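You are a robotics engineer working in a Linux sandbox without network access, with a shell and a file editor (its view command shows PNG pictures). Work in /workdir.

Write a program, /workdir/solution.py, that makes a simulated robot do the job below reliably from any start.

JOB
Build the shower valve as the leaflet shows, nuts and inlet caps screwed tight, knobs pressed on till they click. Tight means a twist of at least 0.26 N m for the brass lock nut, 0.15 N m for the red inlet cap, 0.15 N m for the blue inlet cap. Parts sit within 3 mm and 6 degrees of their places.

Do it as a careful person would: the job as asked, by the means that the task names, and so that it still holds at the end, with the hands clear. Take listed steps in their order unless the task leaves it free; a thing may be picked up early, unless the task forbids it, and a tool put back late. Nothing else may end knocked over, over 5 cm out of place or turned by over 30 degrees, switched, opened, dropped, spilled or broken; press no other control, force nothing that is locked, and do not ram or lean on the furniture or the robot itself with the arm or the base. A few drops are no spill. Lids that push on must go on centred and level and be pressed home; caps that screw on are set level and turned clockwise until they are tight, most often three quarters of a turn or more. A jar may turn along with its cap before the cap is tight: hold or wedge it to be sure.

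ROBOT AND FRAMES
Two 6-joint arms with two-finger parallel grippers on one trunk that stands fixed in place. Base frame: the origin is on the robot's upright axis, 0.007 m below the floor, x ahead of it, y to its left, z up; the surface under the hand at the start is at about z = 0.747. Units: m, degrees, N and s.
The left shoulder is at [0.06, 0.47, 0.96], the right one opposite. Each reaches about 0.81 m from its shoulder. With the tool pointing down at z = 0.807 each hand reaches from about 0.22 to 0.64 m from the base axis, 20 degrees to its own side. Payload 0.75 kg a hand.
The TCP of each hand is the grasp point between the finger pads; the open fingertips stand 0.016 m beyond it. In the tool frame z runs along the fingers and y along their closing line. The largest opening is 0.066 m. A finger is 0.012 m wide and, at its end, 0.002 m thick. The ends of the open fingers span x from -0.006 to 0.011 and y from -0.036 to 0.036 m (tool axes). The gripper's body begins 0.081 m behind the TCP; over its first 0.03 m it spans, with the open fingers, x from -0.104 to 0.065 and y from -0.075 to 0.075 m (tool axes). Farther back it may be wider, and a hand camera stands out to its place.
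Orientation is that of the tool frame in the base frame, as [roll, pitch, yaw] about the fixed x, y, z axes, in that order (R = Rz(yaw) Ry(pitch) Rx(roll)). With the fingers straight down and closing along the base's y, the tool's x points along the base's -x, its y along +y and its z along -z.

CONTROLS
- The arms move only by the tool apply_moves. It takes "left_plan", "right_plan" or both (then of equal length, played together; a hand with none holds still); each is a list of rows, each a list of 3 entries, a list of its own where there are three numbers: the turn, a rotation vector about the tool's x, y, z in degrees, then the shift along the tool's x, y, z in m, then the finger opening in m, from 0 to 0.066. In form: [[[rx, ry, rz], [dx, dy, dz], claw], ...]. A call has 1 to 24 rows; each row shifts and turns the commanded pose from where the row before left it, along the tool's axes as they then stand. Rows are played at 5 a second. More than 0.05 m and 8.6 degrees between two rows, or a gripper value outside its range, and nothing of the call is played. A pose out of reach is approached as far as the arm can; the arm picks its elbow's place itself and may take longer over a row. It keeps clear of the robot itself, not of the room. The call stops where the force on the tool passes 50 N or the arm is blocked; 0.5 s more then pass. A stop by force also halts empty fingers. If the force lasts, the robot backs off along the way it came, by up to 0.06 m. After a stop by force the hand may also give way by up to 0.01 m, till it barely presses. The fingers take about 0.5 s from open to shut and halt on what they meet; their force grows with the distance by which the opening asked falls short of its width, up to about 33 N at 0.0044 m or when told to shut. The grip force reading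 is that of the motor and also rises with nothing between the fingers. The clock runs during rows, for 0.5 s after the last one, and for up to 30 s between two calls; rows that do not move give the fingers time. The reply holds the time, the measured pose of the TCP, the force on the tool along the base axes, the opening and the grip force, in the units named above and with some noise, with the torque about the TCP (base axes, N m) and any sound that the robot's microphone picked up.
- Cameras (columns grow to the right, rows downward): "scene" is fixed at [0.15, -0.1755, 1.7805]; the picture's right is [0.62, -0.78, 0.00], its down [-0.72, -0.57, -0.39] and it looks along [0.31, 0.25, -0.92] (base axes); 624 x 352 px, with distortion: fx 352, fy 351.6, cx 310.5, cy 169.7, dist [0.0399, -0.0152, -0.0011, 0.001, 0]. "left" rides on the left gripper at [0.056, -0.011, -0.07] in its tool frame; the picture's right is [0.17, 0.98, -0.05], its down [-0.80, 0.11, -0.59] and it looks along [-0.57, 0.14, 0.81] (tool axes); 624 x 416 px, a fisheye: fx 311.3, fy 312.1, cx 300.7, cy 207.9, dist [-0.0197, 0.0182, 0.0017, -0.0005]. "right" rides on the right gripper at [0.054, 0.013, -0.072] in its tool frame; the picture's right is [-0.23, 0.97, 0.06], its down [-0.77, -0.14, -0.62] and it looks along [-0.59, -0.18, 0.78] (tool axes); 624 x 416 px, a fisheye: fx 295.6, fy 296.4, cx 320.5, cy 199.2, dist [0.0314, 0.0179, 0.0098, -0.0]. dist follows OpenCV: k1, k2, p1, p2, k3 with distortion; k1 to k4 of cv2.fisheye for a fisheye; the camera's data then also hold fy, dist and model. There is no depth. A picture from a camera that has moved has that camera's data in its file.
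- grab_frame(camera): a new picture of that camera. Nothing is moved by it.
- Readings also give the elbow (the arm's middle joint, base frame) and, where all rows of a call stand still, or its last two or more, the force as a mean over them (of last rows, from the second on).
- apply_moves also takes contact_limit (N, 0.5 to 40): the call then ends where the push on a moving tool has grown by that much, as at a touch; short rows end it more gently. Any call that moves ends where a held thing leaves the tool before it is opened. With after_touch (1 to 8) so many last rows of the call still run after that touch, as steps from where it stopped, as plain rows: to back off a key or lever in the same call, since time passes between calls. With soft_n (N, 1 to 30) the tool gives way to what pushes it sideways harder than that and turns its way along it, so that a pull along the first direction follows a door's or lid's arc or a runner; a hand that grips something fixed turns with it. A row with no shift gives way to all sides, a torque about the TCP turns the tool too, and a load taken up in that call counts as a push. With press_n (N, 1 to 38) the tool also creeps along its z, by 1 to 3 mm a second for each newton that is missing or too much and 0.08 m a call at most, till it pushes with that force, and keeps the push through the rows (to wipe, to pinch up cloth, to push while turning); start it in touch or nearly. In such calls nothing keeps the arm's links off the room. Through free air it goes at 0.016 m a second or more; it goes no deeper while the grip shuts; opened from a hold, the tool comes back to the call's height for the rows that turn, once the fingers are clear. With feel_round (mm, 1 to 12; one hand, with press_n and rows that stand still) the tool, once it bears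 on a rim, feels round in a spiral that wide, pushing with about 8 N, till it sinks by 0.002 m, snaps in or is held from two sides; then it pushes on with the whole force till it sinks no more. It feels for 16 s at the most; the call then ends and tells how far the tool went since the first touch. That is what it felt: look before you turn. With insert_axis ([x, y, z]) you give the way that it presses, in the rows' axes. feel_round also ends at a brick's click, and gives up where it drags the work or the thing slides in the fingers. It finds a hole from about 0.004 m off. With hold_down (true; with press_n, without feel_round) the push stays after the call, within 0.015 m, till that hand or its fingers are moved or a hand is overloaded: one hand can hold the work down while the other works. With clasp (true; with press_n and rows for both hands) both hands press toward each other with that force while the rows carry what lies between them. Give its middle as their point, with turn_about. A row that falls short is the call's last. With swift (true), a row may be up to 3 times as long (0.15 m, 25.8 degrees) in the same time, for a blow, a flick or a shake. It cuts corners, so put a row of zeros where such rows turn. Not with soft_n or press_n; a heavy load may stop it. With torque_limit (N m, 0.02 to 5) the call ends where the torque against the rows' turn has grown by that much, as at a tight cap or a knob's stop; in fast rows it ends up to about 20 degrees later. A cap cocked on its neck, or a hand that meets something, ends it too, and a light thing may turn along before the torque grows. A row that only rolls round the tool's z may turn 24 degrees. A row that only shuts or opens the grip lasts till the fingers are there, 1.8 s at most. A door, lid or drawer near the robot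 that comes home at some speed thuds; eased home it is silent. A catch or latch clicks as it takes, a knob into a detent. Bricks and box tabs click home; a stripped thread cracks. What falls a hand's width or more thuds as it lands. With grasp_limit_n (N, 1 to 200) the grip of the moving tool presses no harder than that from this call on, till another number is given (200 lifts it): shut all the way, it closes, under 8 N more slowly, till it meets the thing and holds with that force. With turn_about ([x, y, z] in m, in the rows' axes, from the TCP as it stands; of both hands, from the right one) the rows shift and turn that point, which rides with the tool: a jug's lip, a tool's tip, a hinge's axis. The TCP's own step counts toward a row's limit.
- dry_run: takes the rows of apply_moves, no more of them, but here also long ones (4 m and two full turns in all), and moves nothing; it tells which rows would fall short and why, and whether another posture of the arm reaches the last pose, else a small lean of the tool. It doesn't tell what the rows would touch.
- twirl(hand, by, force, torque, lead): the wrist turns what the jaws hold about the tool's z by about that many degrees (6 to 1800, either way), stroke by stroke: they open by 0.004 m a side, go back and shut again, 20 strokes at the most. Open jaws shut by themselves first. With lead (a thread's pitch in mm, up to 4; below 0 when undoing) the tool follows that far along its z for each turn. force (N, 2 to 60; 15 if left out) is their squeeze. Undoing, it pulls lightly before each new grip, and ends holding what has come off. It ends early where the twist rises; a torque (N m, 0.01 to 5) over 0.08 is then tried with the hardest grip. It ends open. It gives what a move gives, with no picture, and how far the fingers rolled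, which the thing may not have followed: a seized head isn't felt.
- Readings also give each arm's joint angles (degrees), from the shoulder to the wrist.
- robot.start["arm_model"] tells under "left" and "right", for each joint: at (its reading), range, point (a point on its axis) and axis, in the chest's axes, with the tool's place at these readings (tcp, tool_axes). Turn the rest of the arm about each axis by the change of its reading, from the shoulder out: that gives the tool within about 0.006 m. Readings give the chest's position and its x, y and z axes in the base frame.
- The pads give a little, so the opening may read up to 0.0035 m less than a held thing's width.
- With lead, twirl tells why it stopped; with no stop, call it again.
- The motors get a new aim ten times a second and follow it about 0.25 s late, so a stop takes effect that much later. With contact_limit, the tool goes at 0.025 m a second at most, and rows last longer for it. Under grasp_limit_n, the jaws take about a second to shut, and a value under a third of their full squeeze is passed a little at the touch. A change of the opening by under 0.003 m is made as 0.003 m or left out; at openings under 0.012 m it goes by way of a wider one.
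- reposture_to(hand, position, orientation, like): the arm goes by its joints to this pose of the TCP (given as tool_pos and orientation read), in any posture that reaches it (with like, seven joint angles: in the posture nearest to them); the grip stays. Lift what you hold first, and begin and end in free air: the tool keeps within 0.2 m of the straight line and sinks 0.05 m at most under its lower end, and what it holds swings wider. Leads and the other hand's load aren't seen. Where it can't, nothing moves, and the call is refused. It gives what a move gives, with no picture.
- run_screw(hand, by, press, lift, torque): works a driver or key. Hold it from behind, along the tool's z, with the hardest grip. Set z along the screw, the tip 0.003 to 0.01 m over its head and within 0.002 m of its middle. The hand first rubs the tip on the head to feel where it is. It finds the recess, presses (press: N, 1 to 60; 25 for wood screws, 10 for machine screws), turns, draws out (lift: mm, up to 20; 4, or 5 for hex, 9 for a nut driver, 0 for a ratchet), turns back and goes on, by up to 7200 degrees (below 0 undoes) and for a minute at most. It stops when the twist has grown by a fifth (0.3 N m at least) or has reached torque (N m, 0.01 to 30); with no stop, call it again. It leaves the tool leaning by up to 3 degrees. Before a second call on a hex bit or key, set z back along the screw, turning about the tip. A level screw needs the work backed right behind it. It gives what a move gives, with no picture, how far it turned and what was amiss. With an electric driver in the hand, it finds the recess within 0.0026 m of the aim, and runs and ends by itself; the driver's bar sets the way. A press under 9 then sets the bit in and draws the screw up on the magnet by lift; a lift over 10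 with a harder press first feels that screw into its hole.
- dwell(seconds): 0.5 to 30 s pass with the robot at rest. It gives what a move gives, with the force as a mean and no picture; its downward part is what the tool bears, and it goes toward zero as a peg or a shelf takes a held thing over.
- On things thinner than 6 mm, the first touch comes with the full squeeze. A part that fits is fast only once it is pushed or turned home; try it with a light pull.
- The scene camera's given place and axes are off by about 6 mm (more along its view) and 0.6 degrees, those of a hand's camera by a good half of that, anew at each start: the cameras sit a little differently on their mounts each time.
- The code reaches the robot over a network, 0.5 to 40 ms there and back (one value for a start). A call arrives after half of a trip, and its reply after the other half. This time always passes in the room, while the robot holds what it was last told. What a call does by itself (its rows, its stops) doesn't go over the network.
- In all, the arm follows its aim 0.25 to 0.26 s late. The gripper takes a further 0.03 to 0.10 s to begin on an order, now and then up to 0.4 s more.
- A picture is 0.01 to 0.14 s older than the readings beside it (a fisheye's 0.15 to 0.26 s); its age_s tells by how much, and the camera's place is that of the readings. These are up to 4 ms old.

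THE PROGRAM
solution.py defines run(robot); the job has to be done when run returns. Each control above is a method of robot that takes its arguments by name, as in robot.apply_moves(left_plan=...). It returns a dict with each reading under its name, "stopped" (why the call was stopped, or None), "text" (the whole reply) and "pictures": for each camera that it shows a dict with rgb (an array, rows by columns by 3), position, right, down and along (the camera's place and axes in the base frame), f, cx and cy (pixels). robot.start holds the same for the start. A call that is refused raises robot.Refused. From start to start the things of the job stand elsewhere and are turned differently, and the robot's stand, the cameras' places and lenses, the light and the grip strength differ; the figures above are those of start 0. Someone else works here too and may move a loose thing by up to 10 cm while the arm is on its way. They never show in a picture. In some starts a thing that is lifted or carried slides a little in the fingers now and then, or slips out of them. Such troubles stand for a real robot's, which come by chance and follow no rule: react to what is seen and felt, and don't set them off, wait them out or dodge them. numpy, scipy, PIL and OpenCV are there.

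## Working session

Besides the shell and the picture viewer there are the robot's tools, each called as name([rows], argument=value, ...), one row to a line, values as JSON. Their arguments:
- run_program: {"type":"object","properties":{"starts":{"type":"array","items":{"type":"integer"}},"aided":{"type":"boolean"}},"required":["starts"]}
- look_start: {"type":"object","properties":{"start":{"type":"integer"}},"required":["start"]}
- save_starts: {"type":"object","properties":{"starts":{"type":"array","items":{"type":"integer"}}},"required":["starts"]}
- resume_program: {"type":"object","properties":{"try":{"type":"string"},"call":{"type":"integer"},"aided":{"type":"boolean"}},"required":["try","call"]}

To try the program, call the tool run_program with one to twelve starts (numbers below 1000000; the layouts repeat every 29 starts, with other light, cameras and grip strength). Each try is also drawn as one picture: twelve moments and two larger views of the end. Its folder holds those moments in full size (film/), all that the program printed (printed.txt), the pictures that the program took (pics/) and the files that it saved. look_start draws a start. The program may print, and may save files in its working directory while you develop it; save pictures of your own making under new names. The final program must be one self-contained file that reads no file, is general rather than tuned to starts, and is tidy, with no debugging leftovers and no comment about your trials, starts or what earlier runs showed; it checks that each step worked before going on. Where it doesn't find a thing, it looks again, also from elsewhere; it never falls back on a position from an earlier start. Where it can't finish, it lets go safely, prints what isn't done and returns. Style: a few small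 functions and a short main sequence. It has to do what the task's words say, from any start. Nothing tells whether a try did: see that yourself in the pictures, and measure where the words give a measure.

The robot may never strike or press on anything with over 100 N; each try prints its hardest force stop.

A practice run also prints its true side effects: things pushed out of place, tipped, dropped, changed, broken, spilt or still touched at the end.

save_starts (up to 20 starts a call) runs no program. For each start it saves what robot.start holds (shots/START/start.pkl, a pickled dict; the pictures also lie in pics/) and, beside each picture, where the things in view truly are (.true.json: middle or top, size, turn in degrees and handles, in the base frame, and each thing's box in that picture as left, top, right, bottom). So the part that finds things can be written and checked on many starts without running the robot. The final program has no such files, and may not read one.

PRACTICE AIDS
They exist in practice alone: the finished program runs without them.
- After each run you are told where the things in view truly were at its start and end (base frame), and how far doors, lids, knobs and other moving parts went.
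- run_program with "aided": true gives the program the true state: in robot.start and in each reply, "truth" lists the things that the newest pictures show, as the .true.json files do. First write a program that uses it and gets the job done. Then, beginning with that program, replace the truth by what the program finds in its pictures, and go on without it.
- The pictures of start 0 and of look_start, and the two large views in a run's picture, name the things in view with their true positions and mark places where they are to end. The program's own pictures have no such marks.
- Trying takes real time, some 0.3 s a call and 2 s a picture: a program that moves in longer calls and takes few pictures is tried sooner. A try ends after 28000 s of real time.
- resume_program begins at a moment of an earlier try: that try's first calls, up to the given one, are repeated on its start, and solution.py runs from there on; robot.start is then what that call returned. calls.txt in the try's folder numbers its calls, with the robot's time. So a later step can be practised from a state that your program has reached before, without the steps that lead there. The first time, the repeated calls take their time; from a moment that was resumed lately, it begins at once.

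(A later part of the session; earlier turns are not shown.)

```bash
cd /workdir && ls . src dev tmp runs && wc -l src/* && cat src/a_geometry.py src/b_arm.py
```

```text
.:
dev
pics
runs
shots
solution.py
src
start0
tmp

dev:
__pycache__
base.py
ed.py
edge.py
exp.py
lib.py
sfm.py
t1.py
t10.py
t11.py
t12.py
t13.py
t14.py
t15.py
t16.py
t2.py
t3.py
t4.py
t5.py
t6.py
t7.py
t8.py
t9.py
tools.py

runs:
003_start7
004_start0
005_start0
006_start0
007_start0
007_start1
008_start0
008_start10
008_start3
008_start7
009_start0
009_start10
009_start7
010_start0
011_start0
012_start0
013_start0
014_start0
014_start1
014_start14
014_start20
014_start22
014_start23
014_start3
014_start5
014_start7
014_start8
015_start0
016_start0
017_start0

src:
a_geometry.py
b_arm.py
c_view.py
d_body.py
e_parts.py
f_bench.py
g_handling.py

tmp:
B005.pkl
a.png
cal0.pkl
cal1.pkl
cal10.pkl
cal14.pkl
cal20.pkl
cal22.pkl
cal23.pkl
cal3.pkl
cal5.pkl
cal7.pkl
cal8.pkl
det.pkl
det0.pkl
det1.pkl
det14.pkl
det20.pkl
det22.pkl
det23.pkl
det3.pkl
det5.pkl
det7.pkl
det8.pkl
dyn.npy
j.pkl
l062.png
l069.png
s0_left.png
s0_right.png
s0_scene.png
scenes0.png
scenes1.png
scenes2.png
sfm005.pkl
state0_a.pkl
state0_b.pkl
state0_c.pkl
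state0_d.pkl
stats.py
stats2.py
   75 src/a_geometry.py
  182 src/b_arm.py
  151 src/c_view.py
  185 src/d_body.py
  197 src/e_parts.py
   48 src/f_bench.py
   51 src/g_handling.py
  889 total
"""Builds the shower valve of the leaflet with two soft arms and their hand cameras."""
import itertools
from dataclasses import dataclass, replace
from functools import cached_property, lru_cache

import cv2
import numpy as np
from scipy.optimize import least_squares
from scipy.spatial.transform import Rotation

MM, DEG = 0.001, np.pi / 180
X, Y, UP = np.eye(3)


class Trouble(Exception):
    """A step did not work."""


# ---------------------------------------------------------------- geometry

def turn(vector):
    return cv2.Rodrigues(np.asarray(vector, float))[0]


def turn_of(rotation):
    return Rotation.from_matrix(rotation[:3, :3]).as_rotvec()


def frame(rotation=np.eye(3), at=(0, 0, 0)):
    pose = np.eye(4)
    pose[:3, :3], pose[:3, 3] = rotation, at
    return pose


def inverse(pose):
    return frame(pose[:3, :3].T, -pose[:3, :3].T @ pose[:3, 3])


def carry(pose, points):
    return np.asarray(points) @ pose[:3, :3].T + pose[:3, 3]


def nudged(pose, shift, spin=(0, 0, 0)):
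    """The pose shifted, and turned about its own origin, both in the outer axes."""
    return frame(turn(spin) @ pose[:3, :3], pose[:3, 3] + shift)


def gap(pose, other):
    """The shift and turn that lead from the other pose to this one."""
    return np.r_[pose[:3, 3] - other[:3, 3], turn_of(pose[:3, :3] @ other[:3, :3].T)]


def length(vectors):
    return np.sqrt(np.einsum('...i,...i', vectors, vectors))


def unit(vectors):
    return vectors / (length(vectors)[..., None] + 1e-12)


def swing(a, b):
    """The shortest turn from direction a to direction b."""
    axis = np.cross(a, b)
    return unit(axis) * np.arctan2(length(axis), a @ b)


def tilt(pose):
    return np.arccos(np.clip(pose[2, 2], -1, 1))


def pointing(at, yaw, lean=0.0):
    """A tool pose with the fingers down, then swung by lean toward the direction yaw."""
    return frame(turn(UP * yaw) @ turn(Y * (np.pi - lean)), at)


# ---------------------------------------------------------------- arms

SHOULDER = {'left': np.array([0.06, 0.47, 0.96]), 'right': np.array([0.06, -0.47, 0.96])}
UPPER_ARM, FOREARM, WRIST_TO_TCP = np.array([0.06, 0, 0.3]), 0.3, 0.1997
JOINT_RANGE = np.array([[-120, -100, 32, -150, 15, -165], [120, 66, 172, 150, 120, 165]]) * DEG
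OPEN, FINGERTIP = 0.066, 0.016
# Cross sections of a finger in the tool frame (mm): x from and to, y from and to beyond its pad, z.
FINGER = np.array([(-1.4, 8.4, 0, 2.5, 16), (-10.5, 13.7, 2.6, 13.5, -10), (-19.5, 19, 5.2, 24.5, -35),
                   (-24, 29, 6, 26, -50), (-30, 29, 6, 26, -65), (-30, 24, 6, 30, -81)])


def forward(side, joints):
    """The tool pose at these joint angles."""
    upper = turn(UP * joints[0]) @ turn(Y * joints[1])
    fore = upper @ turn(Y * joints[2])
    tool = fore @ turn(UP * joints[3]) @ turn(Y * joints[4]) @ turn(UP * joints[5])
    return frame(tool, SHOULDER[side] + upper @ UPPER_ARM + FOREARM * fore[:, 2] + WRIST_TO_TCP * tool[:, 2])


def joints_for(side, pose):
    """The joint angles for a tool pose; the arm is stretched where the pose is too far."""
    wrist = pose[:3, 3] - WRIST_TO_TCP * pose[:3, 2] - SHOULDER[side]
    upper, crank = length(UPPER_ARM), np.arctan2(UPPER_ARM[0], UPPER_ARM[2])
    bend = np.arccos(np.clip((wrist @ wrist - upper ** 2 - FOREARM ** 2) / (2 * upper * FOREARM), -1, 1))
    waist = np.arctan2(wrist[1], wrist[0])
    lift = (np.arctan2(length(wrist[:2]), wrist[2]) - crank
            - np.arctan2(FOREARM * np.sin(bend), upper + FOREARM * np.cos(bend)))
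    rest = (turn(UP * waist) @ turn(Y * (lift + bend + crank))).T @ pose[:3, :3]
    return np.array([waist, lift, bend + crank, np.arctan2(rest[1, 2], rest[0, 2]),
                     np.arccos(np.clip(rest[2, 2], -1, 1)), np.arctan2(rest[2, 1], -rest[2, 0])])


def path_between(side, start, end, step, twist):
    """Tool poses from one posture to another, with all joints turning evenly."""
    distance = length(gap(forward(side, end), forward(side, start))[:3])
    count = int(max(distance / step, length(end - start) / twist)) + 1
    return [forward(side, joints) for joints in np.linspace(start, end, count + 1)]


def line(start, end):
    """Poses along the straight way from one pose to another."""
    shift, spin = np.split(gap(end, start), 2)
    return [nudged(start, k * shift, k * spin) for k in np.linspace(0, 1, int(length(shift) / 0.02) + 2)[1:]]


@lru_cache(maxsize=64)
def hull(opening):
    """Points on the fingers and on the front of the gripper's body, in the tool frame."""
    points = list(itertools.product(np.linspace(-45, 35, 9), np.linspace(-75, 75, 16), [-81]))
    points += itertools.product(np.linspace(-104, 65, 18), np.linspace(-30, 30, 7), [-76, -110])
    for z in np.r_[16:-20:-3, -20:-82:-6]:
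        x0, x1, y0, y1 = (np.interp(-z, -FINGER[:, 4], column) for column in FINGER.T[:4])
        across = np.linspace(y0, y1, 3) + opening / 2 / MM
        points += itertools.product(np.linspace(x0, x1, 5), np.r_[across, -across], [z])
    return np.array(points) * MM


def rows_along(poses, claw):
    """Rows for apply_moves that lead from each pose to the next."""
    rows = []
    for start, end in zip(poses, poses[1:]):
        shift, spin = np.split(gap(end, start), 2)
        count = int(max(length(shift) / 0.049, length(spin) / (8.5 * DEG))) + 1
        for k in range(count):
            axes = turn(spin * k / count) @ start[:3, :3]
            rows.append([list(spin @ axes / count / DEG), list(shift @ axes / count), claw])
    return rows


class Hand:
    """One arm. Its poses are true ones: the readings corrected by the calibrated joint offsets."""

    def __init__(self, robot, side):
        self.robot, self.side, self.reply = robot, side, robot.start
        self.offsets = np.zeros(6)
        self.given_mount = inverse(self.read_pose) @ camera_pose(robot.start['pictures'][side])
        self.mount = self.given_mount
        self.aim = self.joints
        self.claw = OPEN

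    def reading(self, name):
        return np.array(self.reply[f'{self.side}_{name}'])

    @property
    def read_pose(self):
        rotation = Rotation.from_euler('xyz', self.reading('orientation'), degrees=True)
        return frame(rotation.as_matrix(), self.reading('tool_pos'))

    @property
    def joints(self):
        return joints_for(self.side, self.read_pose)

    @property
    def pose(self):
        return forward(self.side, self.joints + self.offsets)

    def bearing(self, point):
        """The direction from the shoulder to a point."""
        return np.arctan2(*(point[:2] - SHOULDER[self.side][:2])[::-1])

    def reaches(self, *poses):
        joints = np.array([joints_for(self.side, pose) for pose in poses])
        return bool(((joints > JOINT_RANGE[0]) & (joints < JOINT_RANGE[1])).all())

    def eased(self, pose):
        """The pose, leant outward about the TCP as far as the arm needs to reach it."""
        across = turn(UP * self.bearing(pose[:3, 3]))[:, 1]
        for _ in range(45):
            joints = joints_for(self.side, pose)
            if joints[2] > JOINT_RANGE[0, 2] - 2 * DEG and joints[1] < JOINT_RANGE[1, 1] + 1 * DEG:
                break
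            pose = nudged(pose, 0, -across * DEG)
        return pose

    def slack(self, joints):
        """How far the aim of each joint has to lead it before it overcomes its friction."""
        stretch = length((forward(self.side, joints)[:3, 3] - SHOULDER[self.side])[:2])
        return np.array([0.07, 0.5 + 0.9 * stretch, 0.25, 0.08, 0.12, 0.1]) * DEG

    def call(self, control, **arguments):
        self.reply = getattr(self.robot, control)(**arguments)
        return self.reply

    def rest(self, count):
        return [[[0, 0, 0], [0, 0, 0], self.claw]] * count

    def play(self, rows, **options):
        for first in range(0, len(rows), 24):
            if self.call('apply_moves', **{self.side + '_plan': rows[first:first + 24]}, **options)['stopped']:
                break
        return self.reply

    def move(self, *poses, step=0.04, twist=8 * DEG, **options):
        """Moves through the poses, aiming past the last one by what friction takes."""
        before = self.joints
        way = [before] + [joints_for(self.side, pose) - self.offsets for pose in poses]
        way = way[:1] + [a for a, b in itertools.pairwise(way[1:]) if length(a - b) > 1 * DEG] + way[-1:]
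        last_leg, slack = way[-1] - way[-2], self.slack(way[-1])
        firmness = np.clip(abs(last_leg) / (0.12 * DEG), 0, 1)
        aim = way[-1] + firmness * np.sign(last_leg) * slack + (1 - firmness) * (self.aim - before)
        legs = itertools.pairwise([self.aim] + way[1:-1] + [aim])
        rows = [row for leg in legs for row in rows_along(path_between(self.side, *leg, step, twist), self.claw)]
        self.play(rows + self.rest(1), **options)
        now = self.joints
        trust = np.interp(abs(now - way[-2]) / DEG, [0.1, 0.3, 5], [0, 0.5, 0.9])
        lead = (1 - trust) * (aim - now) + trust * np.sign(now - way[-2]) * slack
        self.aim = now + np.clip(lead, -slack - 0.04 * DEG, slack + 0.04 * DEG)
        return self.reply

    def glide(self, pose, **options):
        return self.move(*map(self.eased, line(self.pose, pose)), **options)

    def travel(self, pose, height):
        """Goes up to the height, over to the pose and down to it."""
        def raised(low):
            return nudged(low, UP * max(0, height - low[2, 3]))

        rise, fall = line(self.pose, raised(self.pose)), line(raised(pose), pose)
        ends = (joints_for(self.side, self.eased(raised(end))) for end in (self.pose, pose))
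        over = [raised(between) for between in path_between(self.side, *ends, 0.07, 15 * DEG)[1:]]
        return self.move(*map(self.eased, rise + over + fall))

    def settle(self, pose, within=1 * MM, tries=4):
        """Repeats small moves until the TCP rests at the pose; tells whether it does."""
        for _ in range(tries):
            self.glide(pose, step=0.008)
            miss = gap(pose, self.pose)
            if length(miss[:2]) < within and abs(miss[2]) < 1.3 * within:
                return True
        return False

    def grip(self, opening, **options):
        self.claw = float(np.clip(opening, 0, OPEN))
        self.play(self.rest(2), **options)

    def look(self):
        self.call('dwell', seconds=0.5)
        picture = self.robot.grab_frame(camera=self.side)['pictures'][self.side]
        joints = joints_for(self.side, camera_pose(picture) @ inverse(self.given_mount))
        return HandView(picture, self, joints, float(self.reading('width')))
```

```bash
cd /workdir && cat src/c_view.py src/d_body.py
```

```text
# ---------------------------------------------------------------- pictures

def camera_pose(picture):
    axes = np.array([picture['right'], picture['down'], picture['along']]).T
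    return frame(Rotation.from_matrix(axes).as_matrix(), picture['position'])


def sample(image, pixels):
    """The image at sub-pixel places; zero outside it."""
    grid = pixels.astype(np.float32).reshape(-1, pixels.shape[-2], 2)
    return cv2.remap(image, grid, None, cv2.INTER_LINEAR).reshape(pixels.shape[:-1] + image.shape[2:])


class View:
    """A picture with the lens and the place of its camera."""

    def __init__(self, picture):
        self.picture = picture
        self.image = cv2.GaussianBlur(np.asarray(picture['rgb'], np.float32), (0, 0), 0.7)

    @property
    def camera(self):
        return camera_pose(self.picture)

    def pixels(self, points):
        """Where points of the camera's frame show in the picture."""
        k, (x, y, z) = [float(c) for c in self.picture['dist']], np.moveaxis(points, -1, 0)
        if self.picture['model'] == 'fisheye':
            radius = np.hypot(x, y) + 1e-12
            angle = np.arctan2(radius, z)
            t = np.minimum(angle * angle, 2.2)
            gain = angle * (1 + t * (k[0] + t * (k[1] + t * (k[2] + t * k[3])))) / radius
            u, v = x * gain, y * gain
        else:
            x, y = x / z, y / z
            t = np.minimum(x * x + y * y, 1.5)
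            gain = 1 + t * (k[0] + t * (k[1] + t * k[4])) + 2 * k[2] * y + 2 * k[3] * x
            u, v = x * gain + k[3] * t, y * gain + k[2] * t
        return np.stack([u * self.picture['f'] + self.picture['cx'], v * self.picture['fy'] + self.picture['cy']], -1)

    def trace(self, points, tangents):
        """Pixels and picture normals of edge points of the camera's frame."""
        pixels = self.pixels(points)
        along = unit(self.pixels(points + 0.2 * MM * tangents) - pixels)
        return pixels, along[..., ::-1] * [-1, 1]

    @cached_property
    def free(self):
        """One where the picture shows the room."""
        return np.pad(np.ones(np.array(self.image.shape[:2]) - 8, np.float32), 4)

    @cached_property
    def cues(self):
        """Maps from 0 to 1: edges across each of eight directions, then each of the hues."""
        dx, dy = (cv2.Sobel(np.sqrt(self.image + 10), -1, *order, scale=0.125) for order in ((1, 0), (0, 1)))
        slopes = np.array([length(dx * np.cos(angle) + dy * np.sin(angle)) for angle in np.arange(8) * np.pi / 8])
        edges = np.maximum(slopes - np.roll(slopes, 4, 0), 0) ** 2
        red, green, blue = np.moveaxis(self.image, -1, 0)
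        hues = [((red - green - np.maximum(green - blue, 0)) / (red + 20), 0.15, 0.35),
                ((blue - red) / (blue + 20), 0.15, 0.33),
                ((np.minimum(red, 1.4 * green) - blue) / (red + 10), 0.35, 0.65),
                (self.image.min(2), 110, 200), (-self.image.max(2), -110, -55)]
        hues = [np.clip((value - low) / (high - low), 0, 1) for value, low, high in hues]
        return np.float16(np.concatenate([edges / (edges + 0.1), hues]) * self.free)

    @cached_property
    def loose_cues(self):
        """The cues with some leeway in place, and edges only as far as they stand out."""
        maps = np.float32(self.cues)
        for edges in maps[:8]:
            edges[:] = cv2.GaussianBlur(cv2.dilate(edges, np.ones((2, 2))), (0, 0), 0.8)
            edges -= 0.8 * cv2.GaussianBlur(edges, (0, 0), 5)
        return np.float16(maps)

    def nearest_edges(self, pixels, normals, reach):
        """How far along each normal the best edge lies, and whether there is one."""
        steps = np.arange(-reach - 1, reach + 1.01, 0.5)
        line = pixels[:, None] + normals[:, None] * steps[:, None]
        across = (normals[:, ::-1] * [-1, 1])[:, None]
        profile = sum(sample(self.image, line + k * across) for k in (-1, 0, 1)) / 3
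        slope = length(profile[:, 2:] - profile[:, :-2]) * (sample(self.free, line[:, 1:-1]) > 0.5)
        before, peak, after = slope[:, :-2], slope[:, 1:-1], slope[:, 2:]
        merit = ((peak >= before) & (peak > after) & (peak > 5) & (before * after > 0)) \
            * np.minimum(peak, 25 + 0.1 * peak) * np.exp(-(steps[2:-2] / reach) ** 2)
        best = np.arange(len(pixels)), merit.argmax(1)
        curve = np.minimum(before[best] - 2 * peak[best] + after[best], -1e-6)
        return steps[2:-2][best[1]] + 0.25 * (before[best] - after[best]) / curve, merit[best] > 0


class HandView(View):
    """A picture of a hand camera, placed by the joint angles and the hand's calibration."""

    def __init__(self, picture, hand, joints, opening):
        super().__init__(picture)
        self.hand, self.joints, self.opening = hand, joints, opening

    @property
    def tool(self):
        return forward(self.hand.side, self.joints + self.hand.offsets)

    @property
    def camera(self):
        return self.tool @ self.hand.mount

    @cached_property
    def free(self):
        fingers = np.zeros(self.image.shape[:2], np.float32)
        for side, sections in itertools.product((-1, 1), itertools.pairwise(FINGER * MM)):
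            corners = [(x, side * (y + self.opening / 2), section[4])
                       for section in sections for x in section[:2] for y in section[2:4]]
            pixels = self.pixels(carry(inverse(self.hand.mount), corners))
            cv2.fillConvexPoly(fingers, cv2.convexHull(np.int32(pixels.round())), 1)
        return super().free * (1 - cv2.dilate(fingers, np.ones((7, 7))))


def fit_edges(views, pose, edges_of, reaches, doubt):
    """Moves a pose until the model's edges lie on those of the pictures.

    edges_of(eye) gives the points and tangents seen from an eye in the model's frame; doubt is how far
    each of the pose's six values may be off. Returns the pose, the share of edges found and the fit's
    information matrix.
    """
    first, prior = pose, np.diag(1 / np.asarray(doubt) ** 2)
    cameras = [view.camera for view in views]
    for reach in reaches:
        slopes, misses, found = (np.concatenate(column) for column in zip(
            *[edge_misses(view, camera, pose, edges_of, reach) for view, camera in zip(views, cameras)]))
        change = np.zeros(6)
        for width in (reach / 2, reach / 3, reach / 4):
            weight = found / (1 + ((misses - slopes @ change) / width) ** 2) / max(1, width) ** 2
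            information = slopes.T * weight @ slopes
            change = np.linalg.solve(information + prior, slopes.T * weight @ misses - prior @ gap(pose, first))
        pose = nudged(pose, change[:3], change[3:])
    share = np.sum(found & (abs(misses - slopes @ change) < 0.8)) / (len(found) + 10)
    return pose, share, information


def edge_misses(view, camera, pose, edges_of, reach):
    """For each visible edge point: how the pose moves it, how far off its edge is, whether one is there."""
    relative = inverse(camera) @ pose
    points, tangents = edges_of(inverse(relative)[:3, 3])
    seen = carry(relative, points)
    pixels, normals = view.trace(seen, tangents @ relative[:3, :3].T)
    misses, found = view.nearest_edges(pixels, normals, reach)
    moved = view.pixels(seen + 0.1 * MM * camera[:3, None, :3]) - pixels
    slopes = (moved * normals).sum(-1).T / (0.1 * MM)
    slopes = np.c_[slopes, np.cross(points @ pose[:3, :3].T, slopes)]
    free = sample(view.free, pixels) > 0.5
    return slopes[free], misses[free] * found[free], found[free]


# ---------------------------------------------------------------- the valve body
# Shapes are in nominal millimetres; the size of the whole kit is measured during calibration.
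# A slab is (x, y, half length, half width, corner radius, top).

BORES = [(-65.45, 18.5), (0, 18.5), (65.45, 18.5)]
INLETS = [(-33.65, -35.9), (33.65, -35.9)]
BORE_TOP, INLET_TOP = 56, 41.3
PLATE, BLOCK = (0, 0, 110, 70, 11.6, 8), (0, 18.5, 91, 25.1, 12.5, 33.7)
LABELS = [(x, -59.5, 18.8, 7.15, 0.01, 8.2) for x, _ in INLETS]


def discs(centres, radius, top):
    return [(x, y, radius, radius, radius, top) for x, y in centres]


BODY_LINES = ([PLATE, BLOCK] + LABELS + discs(itertools.product((-99, 99), (-59, 59)), 3.35, 9.9)
              + discs(BORES, 11, BORE_TOP) + discs(BORES, 13.1, BORE_TOP)
              + discs(INLETS, 7.3, INLET_TOP) + discs(INLETS, 9.65, INLET_TOP))
BODY_SLABS = ([BLOCK] + discs(BORES, 13.5, BORE_TOP) + discs(BORES, 17, 42)
              + discs(INLETS, 10, INLET_TOP) + discs(INLETS, 13, 32)
              + [slab for s in (-1, 1) for slab in
                 [(34 * s, -20, 7, 20, 1, 28), (50 * s, -36, 14, 11, 1, 30), (66 * s, 52, 11, 10, 1, 30)]])


def outline(slab, spacing):
    """Points round the top of a slab, and the outward normals there."""
    x, y, half_x, half_y, radius, top = slab
    a, b = half_x - radius, half_y - radius
    knots = np.cumsum(np.array([0] + [2 * b, np.pi * radius / 2, 2 * a, np.pi * radius / 2] * 2) + 1e-9)
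    along = np.arange(spacing / 2, knots[-1], spacing)
    angle = np.interp(along, knots, np.arange(9) // 2 * np.pi / 2)
    normals = np.c_[np.cos(angle), np.sin(angle), 0 * angle]
    core = np.c_[x + a * np.interp(along, knots, [1, 1, 1, -1, -1, -1, -1, 1, 1]),
                 y + b * np.interp(along, knots, [-1, 1, 1, 1, 1, -1, -1, -1, -1]), 0 * angle + top]
    return core + radius * normals, normals


def beside(points, slab):
    """How far points lie outside a slab, seen from above."""
    x, y, half_x, half_y, radius, _ = slab
    return np.hypot(np.maximum(abs(points[..., 0] - x) - half_x + radius, 0),
                    np.maximum(abs(points[..., 1] - y) - half_y + radius, 0)) - radius


def hidden(points, eye, slabs):
    """Which points the slabs hide from the eye."""
    rays = (eye - points) / np.maximum(eye[2] - points[:, 2:], 1)
    covered = np.zeros(len(points), bool)
    for slab in slabs:
        low = np.flatnonzero(~covered & (points[:, 2] < slab[5] - 1))
        rise = (slab[5] - points[low, 2:]) * np.linspace(0.05, 1, 6)
        covered[low] = (beside(points[low, None] + rays[low, None] * rise[..., None], slab) < 1).any(1)
    return covered


class Body:
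    """The valve body: its pose, the kit's size in metres per nominal millimetre, and what stands on it."""
    points, normals = (np.concatenate(column) for column in zip(*[outline(slab, 3) for slab in BODY_LINES]))

    def __init__(self, pose, size):
        self.pose, self.size, self.slabs = pose, size, list(BODY_SLABS)

    def edges(self, eye):
        eye = eye / self.size
        flank = (beside(self.points, PLATE) > -0.1) & (((eye - self.points) * self.normals).sum(1) > 0)
        shown = ~flank & ~hidden(self.points, eye, self.slabs)
        return self.points[shown] * self.size, np.cross(UP, self.normals[shown])

    def hides(self, point, eye):
        point, eye = carry(inverse(self.pose), [point, eye]) / self.size
        return hidden(point[None], eye, self.slabs)[0]

    def spot(self, place, height):
        """The pose of a point of the body."""
        return self.pose @ frame(at=np.r_[place, height] * self.size)


def body_guesses(view, middle, span, yaws, size):
    """Likely poses of the body, from the look of its grey plate round the brass."""
    cell = 4 * MM

    def ground(half):
        steps = np.arange(-half, half + cell / 2, cell)
        return np.stack(np.meshgrid(steps, steps, [PLATE[5] * size], indexing='ij'), -1)[:, :, 0]

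    field, patch = ground(span + 0.14) + middle, ground(0.14)
    pixels = view.pixels(carry(inverse(view.camera), field))
    red, _, blue = np.moveaxis(sample(view.image, pixels), -1, 0)
    free = sample(view.free, pixels) > 0.5
    warmth = np.maximum(red, 2.5 * (red - blue))
    warm = (np.clip(warmth / np.percentile(warmth[free], 80), 0.4, 0.8) - 0.6) * free
    guesses = []
    for yaw in yaws:
        local = (patch @ turn(UP * yaw) / size).reshape(-1, 3)
        rim = beside(local, PLATE)
        brass = hidden(local, (view.camera[:3, 3] - middle) @ turn(UP * yaw) / size, BODY_SLABS)
        zones = [(rim < 0) & ~brass, brass, (rim > 0) & (rim < 14)]
        pattern = sum(weight * zone / zone.sum() for weight, zone in zip((-2, 1, 1), zones))
        match = cv2.matchTemplate(np.float32(warm), np.float32(pattern).reshape(patch.shape[:2]), cv2.TM_CCORR)
        place = field[tuple(np.array(np.unravel_index(match.argmax(), match.shape)) + len(patch) // 2)]
        guesses.append((match.max(), frame(turn(UP * yaw), [place[0], place[1], middle[2]])))
    return [pose for _, pose in sorted(guesses, key=lambda guess: -guess[0])[:4]]


def find_body(view, body, span, yaws):
    """The best fit of the body in a picture, searched within span of where it is thought to be."""
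    best = None, 0, None
    for guess in body_guesses(view, body.pose[:3, 3], span, yaws, body.size):
        for stretch in (0, 0.05, -0.05):
            start = nudged(guess, stretch * (guess[:3, 3] - view.camera[:3, 3]))
            fit = fit_edges([view], start, body.edges, (12, 9, 7, 5, 4, 3, 2, 1.5), [0.02] * 3 + [4 * DEG] * 3)
            best = max(best, fit, key=lambda candidate: candidate[1])
            if best[1] > 0.7:
                return best
    return best


# ---------------------------------------------------------------- calibration

def vantage(hand, target, distance, yaw, lean):
    """The tool pose from which the camera sees the target just ahead of the fingertips."""
    pose = pointing(np.zeros(3), yaw, lean)
    return nudged(pose, target - carry(pose @ hand.mount, distance * unit(np.array([0, -0.3, 1]))))


def first_sight(hand):
    """Looks over the middle of the table from several places until the body is found."""
    for place in ((0.44, 0.03), (0.42, 0.13), (0.42, -0.07), (0.52, 0.03), (0.34, 0.03), (0.4, 0.22)):
        body = Body(frame(at=[*place, 0.742]), 1.06 * MM)
        middle = body.pose[:3, 3]
        poses = [vantage(hand, middle, 0.4, hand.bearing(middle), lean * DEG) for lean in range(5, 45, 5)]
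        hand.move(next(filter(hand.reaches, poses)))
        view = hand.look()
        body.pose, share, _ = find_body(view, body, 0.2, np.arange(0, 360, 8) * DEG)
        if share > 0.55:
            return body
    raise Trouble('the valve body is not found')


def solve_calibration(body, hands, sights):
    """Fits joint offsets, camera mounts and the body's pose and size to the sightings."""
    anchor = frame(turn(UP * np.arctan2(body.pose[1, 0], body.pose[0, 0])), [*body.pose[:2, 3], 0.742])
    doubt = np.r_[0.1, 0.1, 0.015, 0.1 * DEG, 0.1 * DEG, 1, 0.06 * MM,
                  ([1 * DEG, 1.5 * DEG, 2 * DEG] + [3 * DEG] * 3 + [3 * MM] * 3 + [0.25 * DEG] * 3) * len(hands)]

    def misses(scaled):
        values = scaled * doubt
        body.pose, body.size = nudged(anchor, values[:3], values[3:6]), 1.06 * MM + values[6]
        for hand, own in zip(hands, values[7:].reshape(-1, 12)):
            hand.offsets, hand.mount = own[:6], nudged(hand.given_mount, own[6:9], own[9:])
        errors = [weight @ gap(view.camera @ frame(seen[:3, :3], seen[:3, 3] * body.size), body.pose)
                  for view, seen, weight in sights]
        return np.concatenate([scaled] + [error / (1 + error @ error / 30) ** 0.25 for error in errors])

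    misses(least_squares(misses, np.zeros(len(doubt)), method='lm', xtol=1e-4, ftol=1e-4).x)


def calibrate(body, hand, hands, sights):
    """Looks at the body from many postures and learns from that where the hand truly is."""
    play = np.diag(np.array([0.25 * MM] * 3 + [0.06 * DEG] * 3) ** 2)
    count = len(sights)
    for distance, yaw, lean, roll in ((0.34, 0, 10, 0), (0.28, 0, 0, 0), (0.28, 0, 25, 0), (0.28, 30, 20, 20),
                                      (0.25, 0, 0, 60), (0.27, -20, 15, 120), (0.27, 0, 0, 150), (0.22, 0, 0, 0),
                                      (0.28, -30, 20, -20), (0.25, 0, 0, -60), (0.27, 20, 15, -120),
                                      (0.27, 0, 0, -150)):
        middle = body.spot((0, 0), 30)[:3, 3]
        poses = [vantage(hand, middle, distance, hand.bearing(middle) + yaw * DEG, more * DEG)
                 @ frame(turn(-UP * roll * DEG)) for more in range(lean, 50, 3)]
        poses = [nudged(pose, UP * max(0, middle[2] + 0.11 - pose[2, 3])) for pose in poses]
        pose = next(filter(hand.reaches, poses), None)
        if pose is None:
            continue
        hand.move(pose)
        view = hand.look()
        heading = np.arctan2(body.pose[1, 0], body.pose[0, 0])
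        seen, share, information = find_body(view, body, 0.06, heading + np.arange(-12, 13, 6) * DEG)
        if share > 0.55:
            seen = inverse(view.camera) @ seen
            weight = np.linalg.cholesky(np.linalg.inv(np.linalg.inv(information) + play)).T
            sights.append((view, frame(seen[:3, :3], seen[:3, 3] / body.size), weight))
            solve_calibration(body, hands, sights)
    if len(sights) < count + 5:
        raise Trouble(f'the {hand.side} hand sees too little of the body')
```

```bash
cd /workdir && cat src/e_parts.py src/f_bench.py src/g_handling.py
```

```text
# ---------------------------------------------------------------- loose parts

@dataclass(frozen=True)
class Kind:
    """A sort of part: drums (radius, foot, top) and further rims (radius, height) in nominal millimetres."""
    name: str
    height: float
    drums: tuple
    rims: tuple
    paint: tuple

    @cached_property
    def radius(self):
        return max(drum[0] for drum in self.drums)

    @cached_property
    def circles(self):
        circles = [(radius, end) for radius, *ends in self.drums for end in ends] + list(self.rims)
        rounds = [outline(*discs([(0, 0)], *circle), 0.6 + self.radius / 20) for circle in circles]
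        points, normals = (np.concatenate(column) for column in zip(*rounds))
        return points, np.cross(UP, normals)

    @cached_property
    def spots(self):
        ring = np.array([turn(UP * angle)[:, 0] for angle in np.arange(0, 360, 15) * DEG])
        return (np.concatenate([radius * ring + height * UP for _, radius, height in self.paint]),
                np.repeat([hue for hue, *_ in self.paint], len(ring)))

    def hides(self, points, eye):
        """Which points, given in the part's frame, it hides from the eye."""
        rays = eye - points
        nearest = -(points * rays)[:, :2].sum(1) / (length(rays[:, :2]) ** 2 + 1e-9)
        covered = np.zeros(len(points), bool)
        for radius, foot, top in self.drums:
            ends = np.clip((np.array([[foot + 0.2], [top - 0.2]]) - points[:, 2]) / (rays[:, 2] + 1e-9), 0, 1)
            passing = points + rays * np.clip(nearest, ends.min(0), ends.max(0))[:, None]
            covered |= (ends[0] != ends[1]) & (length(passing[:, :2]) < radius - 0.05)
        return covered

    def edges(self, eye):
        points, tangents = ([column] for column in self.circles)
        for radius, foot, top in self.drums:
            if length(eye[:2]) > radius + 0.12 * abs(eye[2]):
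                heights = np.arange(foot + 1, top - 0.5, length(eye - UP * top) / length(eye[:2]))
                for angle in np.arctan2(eye[1], eye[0]) + np.arccos(radius / length(eye[:2])) * np.array([-1, 1]):
                    points.append(heights[:, None] * UP + radius * turn(UP * angle)[:, 0])
                    tangents.append(0 * points[-1] + UP)
        points, tangents = np.concatenate(points), np.concatenate(tangents)
        shown = ~self.hides(points, eye)
        return points[shown], tangents[shown]


SIGHT = 0.42
RED, BLUE, GOLD, WHITE, DARK = range(8, 13)
STRAINER = Kind('strainer', 39, ((6.5, 0, 38.6),), ((6.5, 37), (6.5, 25), (6.5, 13)),
                ((WHITE, 3, 39), (DARK, 6.5, 31), (DARK, 6.5, 19)))
RED_CAP, BLUE_CAP = (Kind(name, 21.6, ((13.3, 0, 20.6),), ((12.2, 21.6),), ((hue, 8, 21.6), (hue, 13.3, 10)))
                     for name, hue in (('red cap', RED), ('blue cap', BLUE)))
CARTRIDGE = ((10.2, 0.5, 36.6), (7.15, 37.6, 60), (4.2, 61, 72.5))
FLOW = Kind('flow cartridge', 73, CARTRIDGE, ((10.2, 10),), ((BLUE, 10.2, 15), (BLUE, 10.2, 27), (GOLD, 7.2, 50)))
THERMOSTAT = Kind('thermostat cartridge', 73, CARTRIDGE, (), ((GOLD, 10.2, 34), (GOLD, 8.7, 37), (GOLD, 7.2, 50)))
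NUT = Kind('lock nut', 15, ((16.3, 0.5, 14.3),), ((7.8, 15),), ((GOLD, 12, 15), (GOLD, 16.3, 8)))
STOP_RING = Kind('stop ring', 10, ((13, 0, 9.5),), ((7.8, 10),), ((GOLD, 10.4, 10),))
SLEEVE = Kind('sleeve', 44, ((22.5, 0, 22), (19.5, 23, 43.5)), ((17.5, 44),), ((DARK, 8, 44),))
TRIM_RING = Kind('trim ring', 9, ((27, 0, 6),), ((20.5, 9),), ((DARK, 24, 9),))
FLOW_KNOB = Kind('flow knob', 26, ((20.5, 0, 24),), ((18, 26), (12, 26.3)), ((WHITE, 8, 26.3),))
HEAT_KNOB = Kind('temperature knob', 32, ((21.8, 0, 30),), ((19.1, 32), (12.7, 32.3)), ((RED, 8, 32.3),))


@dataclass(eq=False)
class Part:
    """A part; the origin of its pose is the middle of its foot."""
    kind: Kind
    pose: np.ndarray
    size: float
    score: float = 0

    def edges(self, eye):
        points, tangents = self.kind.edges(eye / self.size)
        return points * self.size, tangents

    def at(self, height):
        return carry(self.pose, UP * height * self.size)

    @property
    def middle(self):
        return self.at(self.kind.height / 2)

    def pattern(self, view, camera):
        """The pixels at which the part should show in a view, and the cue expected at each."""
        relative = inverse(camera) @ self.pose
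        eye = inverse(relative)[:3, 3]
        points, tangents = self.edges(eye)
        pixels, normals = view.trace(carry(relative, points), tangents @ relative[:3, :3].T)
        directions = np.round(np.arctan2(normals[:, 1], normals[:, 0]) * 8 / np.pi).astype(int) % 8
        spots, hues = self.kind.spots
        shown = ~self.kind.hides(spots, eye / self.size)
        return np.r_[pixels, view.pixels(carry(relative, spots[shown] * self.size))], np.r_[directions, hues[shown]]

    def likeness(self, view):
        """How well its edges and hues agree with a view, and how much of it is in sight."""
        pixels, cues = self.pattern(view, view.camera)
        values, shown = look_up(view.cues, cues, pixels), sample(view.free, pixels) > 0.5
        edges, hues = (values[some].sum() / max(some.sum(), 1) for some in (shown & (cues < 8), shown & (cues >= 8)))
        return 0.75 * edges + 0.25 * hues, shown.mean()

    def fitted(self, views, reaches, shift, lean):
        """The part moved onto the edges in the views, by about so much at most."""
        centre = UP * self.kind.height / 2 * self.size

        def edges(eye):
            points, tangents = self.edges(eye + centre)
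            return points - centre, tangents

        doubt = np.r_[shift * np.ones(3), lean, lean, lean]
        pose = fit_edges(views, self.pose @ frame(at=centre), edges, reaches, doubt)[0]
        return replace(self, pose=pose @ frame(at=-centre))

    def best_shift(self, view, camera, shifts):
        """The part moved by whichever of the shifts suits the view best, with a score for that."""
        pixels, cues = (column[::3] for column in self.pattern(view, camera))
        here, there = (view.pixels(carry(inverse(camera), self.middle + offset)) for offset in (0, shifts))
        weights = np.where(cues < 8, 1 / np.sum(cues < 8), 0.25 / max(np.sum(cues >= 8), 1))
        scores = look_up(view.loose_cues, cues, pixels + (there - here)[:, None]) @ weights
        return replace(self, pose=nudged(self.pose, shifts[scores.argmax()]), score=scores.max())

    def refound(self, view, span, lean):
        """The part's best fit in a close view, searched within span of its place."""
        camera = view.camera
        ray = unit(self.middle - camera[:3, 3])
        guesses = [self.best_shift(view, camera, grid(span, 0.5 * MM) + ray * depth * MM) for depth in (-4, 0, 4)]
        fits = [guess.fitted([view], (6, 4, 3, 2, 2, 1.5), 3 * MM, lean) for guess in guesses]
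        return ranked([replace(fit, score=fit.likeness(view)[0]) for fit in fits])[0]

    def posts(self):
        """Upright cylinders (x, y, radius, top) that cover the part."""
        slant = np.sin(tilt(self.pose))
        return [(*centre[:2], radius * self.size, centre[2] + radius * self.size * slant + 1 * MM)
                for radius, foot, top in self.kind.drums
                for centre in map(self.at, np.linspace(foot, top, int((top - foot) * slant / 6) + 2))]


def grid(half, step):
    """Level shifts on a square grid."""
    return np.array(list(itertools.product(*[np.arange(-half, half + step / 2, step)] * 2, [0])))


def look_up(maps, cues, pixels):
    columns, rows = np.moveaxis((pixels + 0.5).astype(int), -1, 0)
    return np.float32(maps[cues, rows.clip(0, maps.shape[1] - 1), columns.clip(0, maps.shape[2] - 1)])


def ranked(parts):
    return sorted(parts, key=lambda part: -part.score)


def sightings(view, kind, rests, body):
    """The likeliest places of a kind of part on the table in one view, resting in any of the given ways."""
    camera, within, found = view.camera, grid(18 * MM, 1.5 * MM), []
    free = cv2.blur(view.free, (21, 21))
    for rest in rests:
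        height = (kind.height / 2 if abs(rest[2, 2]) > 0.5 else kind.radius) * body.size + 5 * MM
        nodes = grid(0.72, 36 * MM) + [0.5, 0, body.pose[2, 3] + height]
        seen = carry(inverse(camera), nodes)
        for node in nodes[(length(seen) < SIGHT) & (sample(free, view.pixels(seen)) > 0.2)]:
            part = Part(kind, frame(rest, node - rest[:, 2] * kind.height / 2 * body.size), body.size)
            found.append(part.best_shift(view, camera, within))
    found = [part.fitted([view], (4, 3, 2, 2, 1.5), 5 * MM, 5 * DEG) for part in ranked(found)[:8]]
    return [replace(part, score=np.prod(part.likeness(view))) for part in found]


def in_sight(part, views, body):
    return [view for view in views if length(part.middle - view.camera[:3, 3]) < SIGHT
            and not body.hides(part.middle, view.camera[:3, 3]) and part.likeness(view)[1] > 0.6]


def confirmed(part, views, body):
    """The part fitted to all the views that show its place, scored by how well they agree."""
    views = in_sight(part, views, body)
    if not views:
        return replace(part, score=0)
    part = part.fitted(views, (6, 4, 3), 6 * MM, 5 * DEG)
    scores = sorted(part.fitted([view], (3, 2, 1.5), 2 * MM, 2 * DEG).likeness(view)[0] for view in views)
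    return replace(part, score=np.average([0.45] + scores, weights=np.r_[0.3, np.linspace(1, 0.5, len(views))[::-1]]))


def distinct(parts, others=()):
    """The best of the parts that overlap neither each other nor the others."""
    kept = []
    for part in ranked(parts):
        axis = np.linspace(part.at(part.kind.height / 6), part.at(part.kind.height * 5 / 6), 5)[:, None]
        if all(length((axis - np.linspace(other.at(0), other.at(other.kind.height), 7))[..., :2]).min()
               > 0.6 * (part.kind.radius + other.kind.radius) * part.size for other in [*others, *kept]):
            kept.append(part)
    return kept


# ---------------------------------------------------------------- the bench

KIT = {'left': {STRAINER: 2, RED_CAP: 1, BLUE_CAP: 1, FLOW: 2, THERMOSTAT: 1, NUT: 3, STOP_RING: 1},
       'right': {SLEEVE: 3, TRIM_RING: 3, FLOW_KNOB: 2, HEAT_KNOB: 1}}
STANDING = [np.eye(3)]
FALLEN = [turn(UP * yaw * DEG) @ turn(Y * np.pi / 2) for yaw in range(0, 360, 12)]


def spot_parts(views, wanted, rests, body, others):
    """The best sightings of the wanted kinds, up to the wanted number of each, clear of the others."""
    found = []
    for kind in wanted:
        guesses = [part for view in views for part in sightings(view, kind, rests, body) if part.score > 0.45]
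        found += [confirmed(part, views, body) for part in distinct(guesses, others)[:10]]
    found = distinct([part for part in found if part.score > 0.5], others)
    return [part for kind, count in wanted.items() for part in [p for p in found if p.kind == kind][:count]]


class Bench:
    """The hands, the body and what is known of the parts."""

    def __init__(self, hands, body):
        self.hands, self.body, self.loose, self.mounted = hands, body, [], []

    @property
    def table(self):
        return self.body.pose[2, 3]

    def clearance(self, points, *ignored):
        """How far the points stay from the body and the parts, when they come down from above."""
        points = points[points[:, 2] < self.table + 0.16]
        local = carry(inverse(self.body.pose), points) / self.body.size
        gaps = [np.maximum(beside(local, slab), local[:, 2] - slab[5]) * self.body.size
                for slab in BODY_SLABS + [PLATE]]
        posts = np.array([post for part in self.loose + self.mounted if part not in ignored for post in part.posts()])
        if len(posts):
            gaps += list(np.maximum(length(points[:, :2] - posts[:, None, :2]) - posts[:, 2:3],
                                    points[:, 2] - posts[:, 3:]))
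        return np.min(gaps, initial=0.1)

    def refit_body(self, view):
        doubt = [5 * MM] * 3 + [0.3 * DEG] * 2 + [2 * DEG]
        pose, share, _ = fit_edges([view], self.body.pose, self.body.edges, (12, 9, 7, 5, 4, 3, 2, 1.5), doubt)
        if share > 0.45:
            self.body.pose = pose
        return share


# ---------------------------------------------------------------- handling

GRIP_HEIGHT = {STRAINER: 33, RED_CAP: 12, BLUE_CAP: 12, FLOW: 50, THERMOSTAT: 50, NUT: 8, STOP_RING: 5.5, SLEEVE: 34,
               TRIM_RING: 4, FLOW_KNOB: 14, HEAT_KNOB: 18}


@dataclass(frozen=True)
class Grip:
    """How the fingers hold a part: round its axis, leaning against it, and how high on it."""
    yaw: float
    lean: float
    height: float

    def tool(self, part):
        contact = np.array([np.clip(3 + 8 * self.lean, 0, 7), 0, 13]) * MM
        place = frame(turn(swing(UP, part.pose[:3, 2])), part.at(self.height))
        return place @ pointing(np.zeros(3), self.yaw, self.lean) @ frame(at=-contact)

    def width(self, part):
        return 2 * part.size * min(radius for radius, foot, _ in part.kind.drums if foot < self.height)

    def opening(self, part):
        return round(min(OPEN, self.width(part) + 11 * MM), 3)


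def grip_cost(bench, hand, part, grip, *ignored):
    """What speaks against a grip: being out of reach, near the joints' ends or near other things."""
    pose = grip.tool(part)
    if not hand.reaches(pose, nudged(pose, UP * 0.045)):
        return np.inf
    joints = joints_for(hand.side, pose)
    cramped = np.maximum(0, 1 - np.minimum(joints - JOINT_RANGE[0], JOINT_RANGE[1] - joints) / (15 * DEG)) ** 2
    room = bench.clearance(carry(pose, hull(grip.opening(part))), part, *ignored)
    return cramped.sum() + 0.1 * abs(joints[[3, 5]]).sum() + 3 * max(0, 1 - room / (12 * MM)) ** 2


def best_grip(bench, hand, part, lean, *ignored):
    grips = [Grip(hand.bearing(part.middle) + yaw * DEG, lean, GRIP_HEIGHT[part.kind]) for yaw in range(-160, 161, 10)]
    return min(((grip_cost(bench, hand, part, grip, *ignored), grip) for grip in grips), key=lambda pair: pair[0])


def plan(bench, hand, part, goal, *ignored):
    """The cost and the two grips of the best way to take a part and set it at a goal."""
    best = np.inf, None, None
    for lean in np.array(sorted(range(-20, 60, 4), key=abs)) * DEG:
        if 2 * abs(lean) < best[0]:
            (taking, first), (setting, last) = (best_grip(bench, hand, at, lean, part, *ignored) for at in (part, goal))
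            best = min(best, (2 * abs(lean) + taking + setting, first, last), key=lambda way: way[0])
    return best
```

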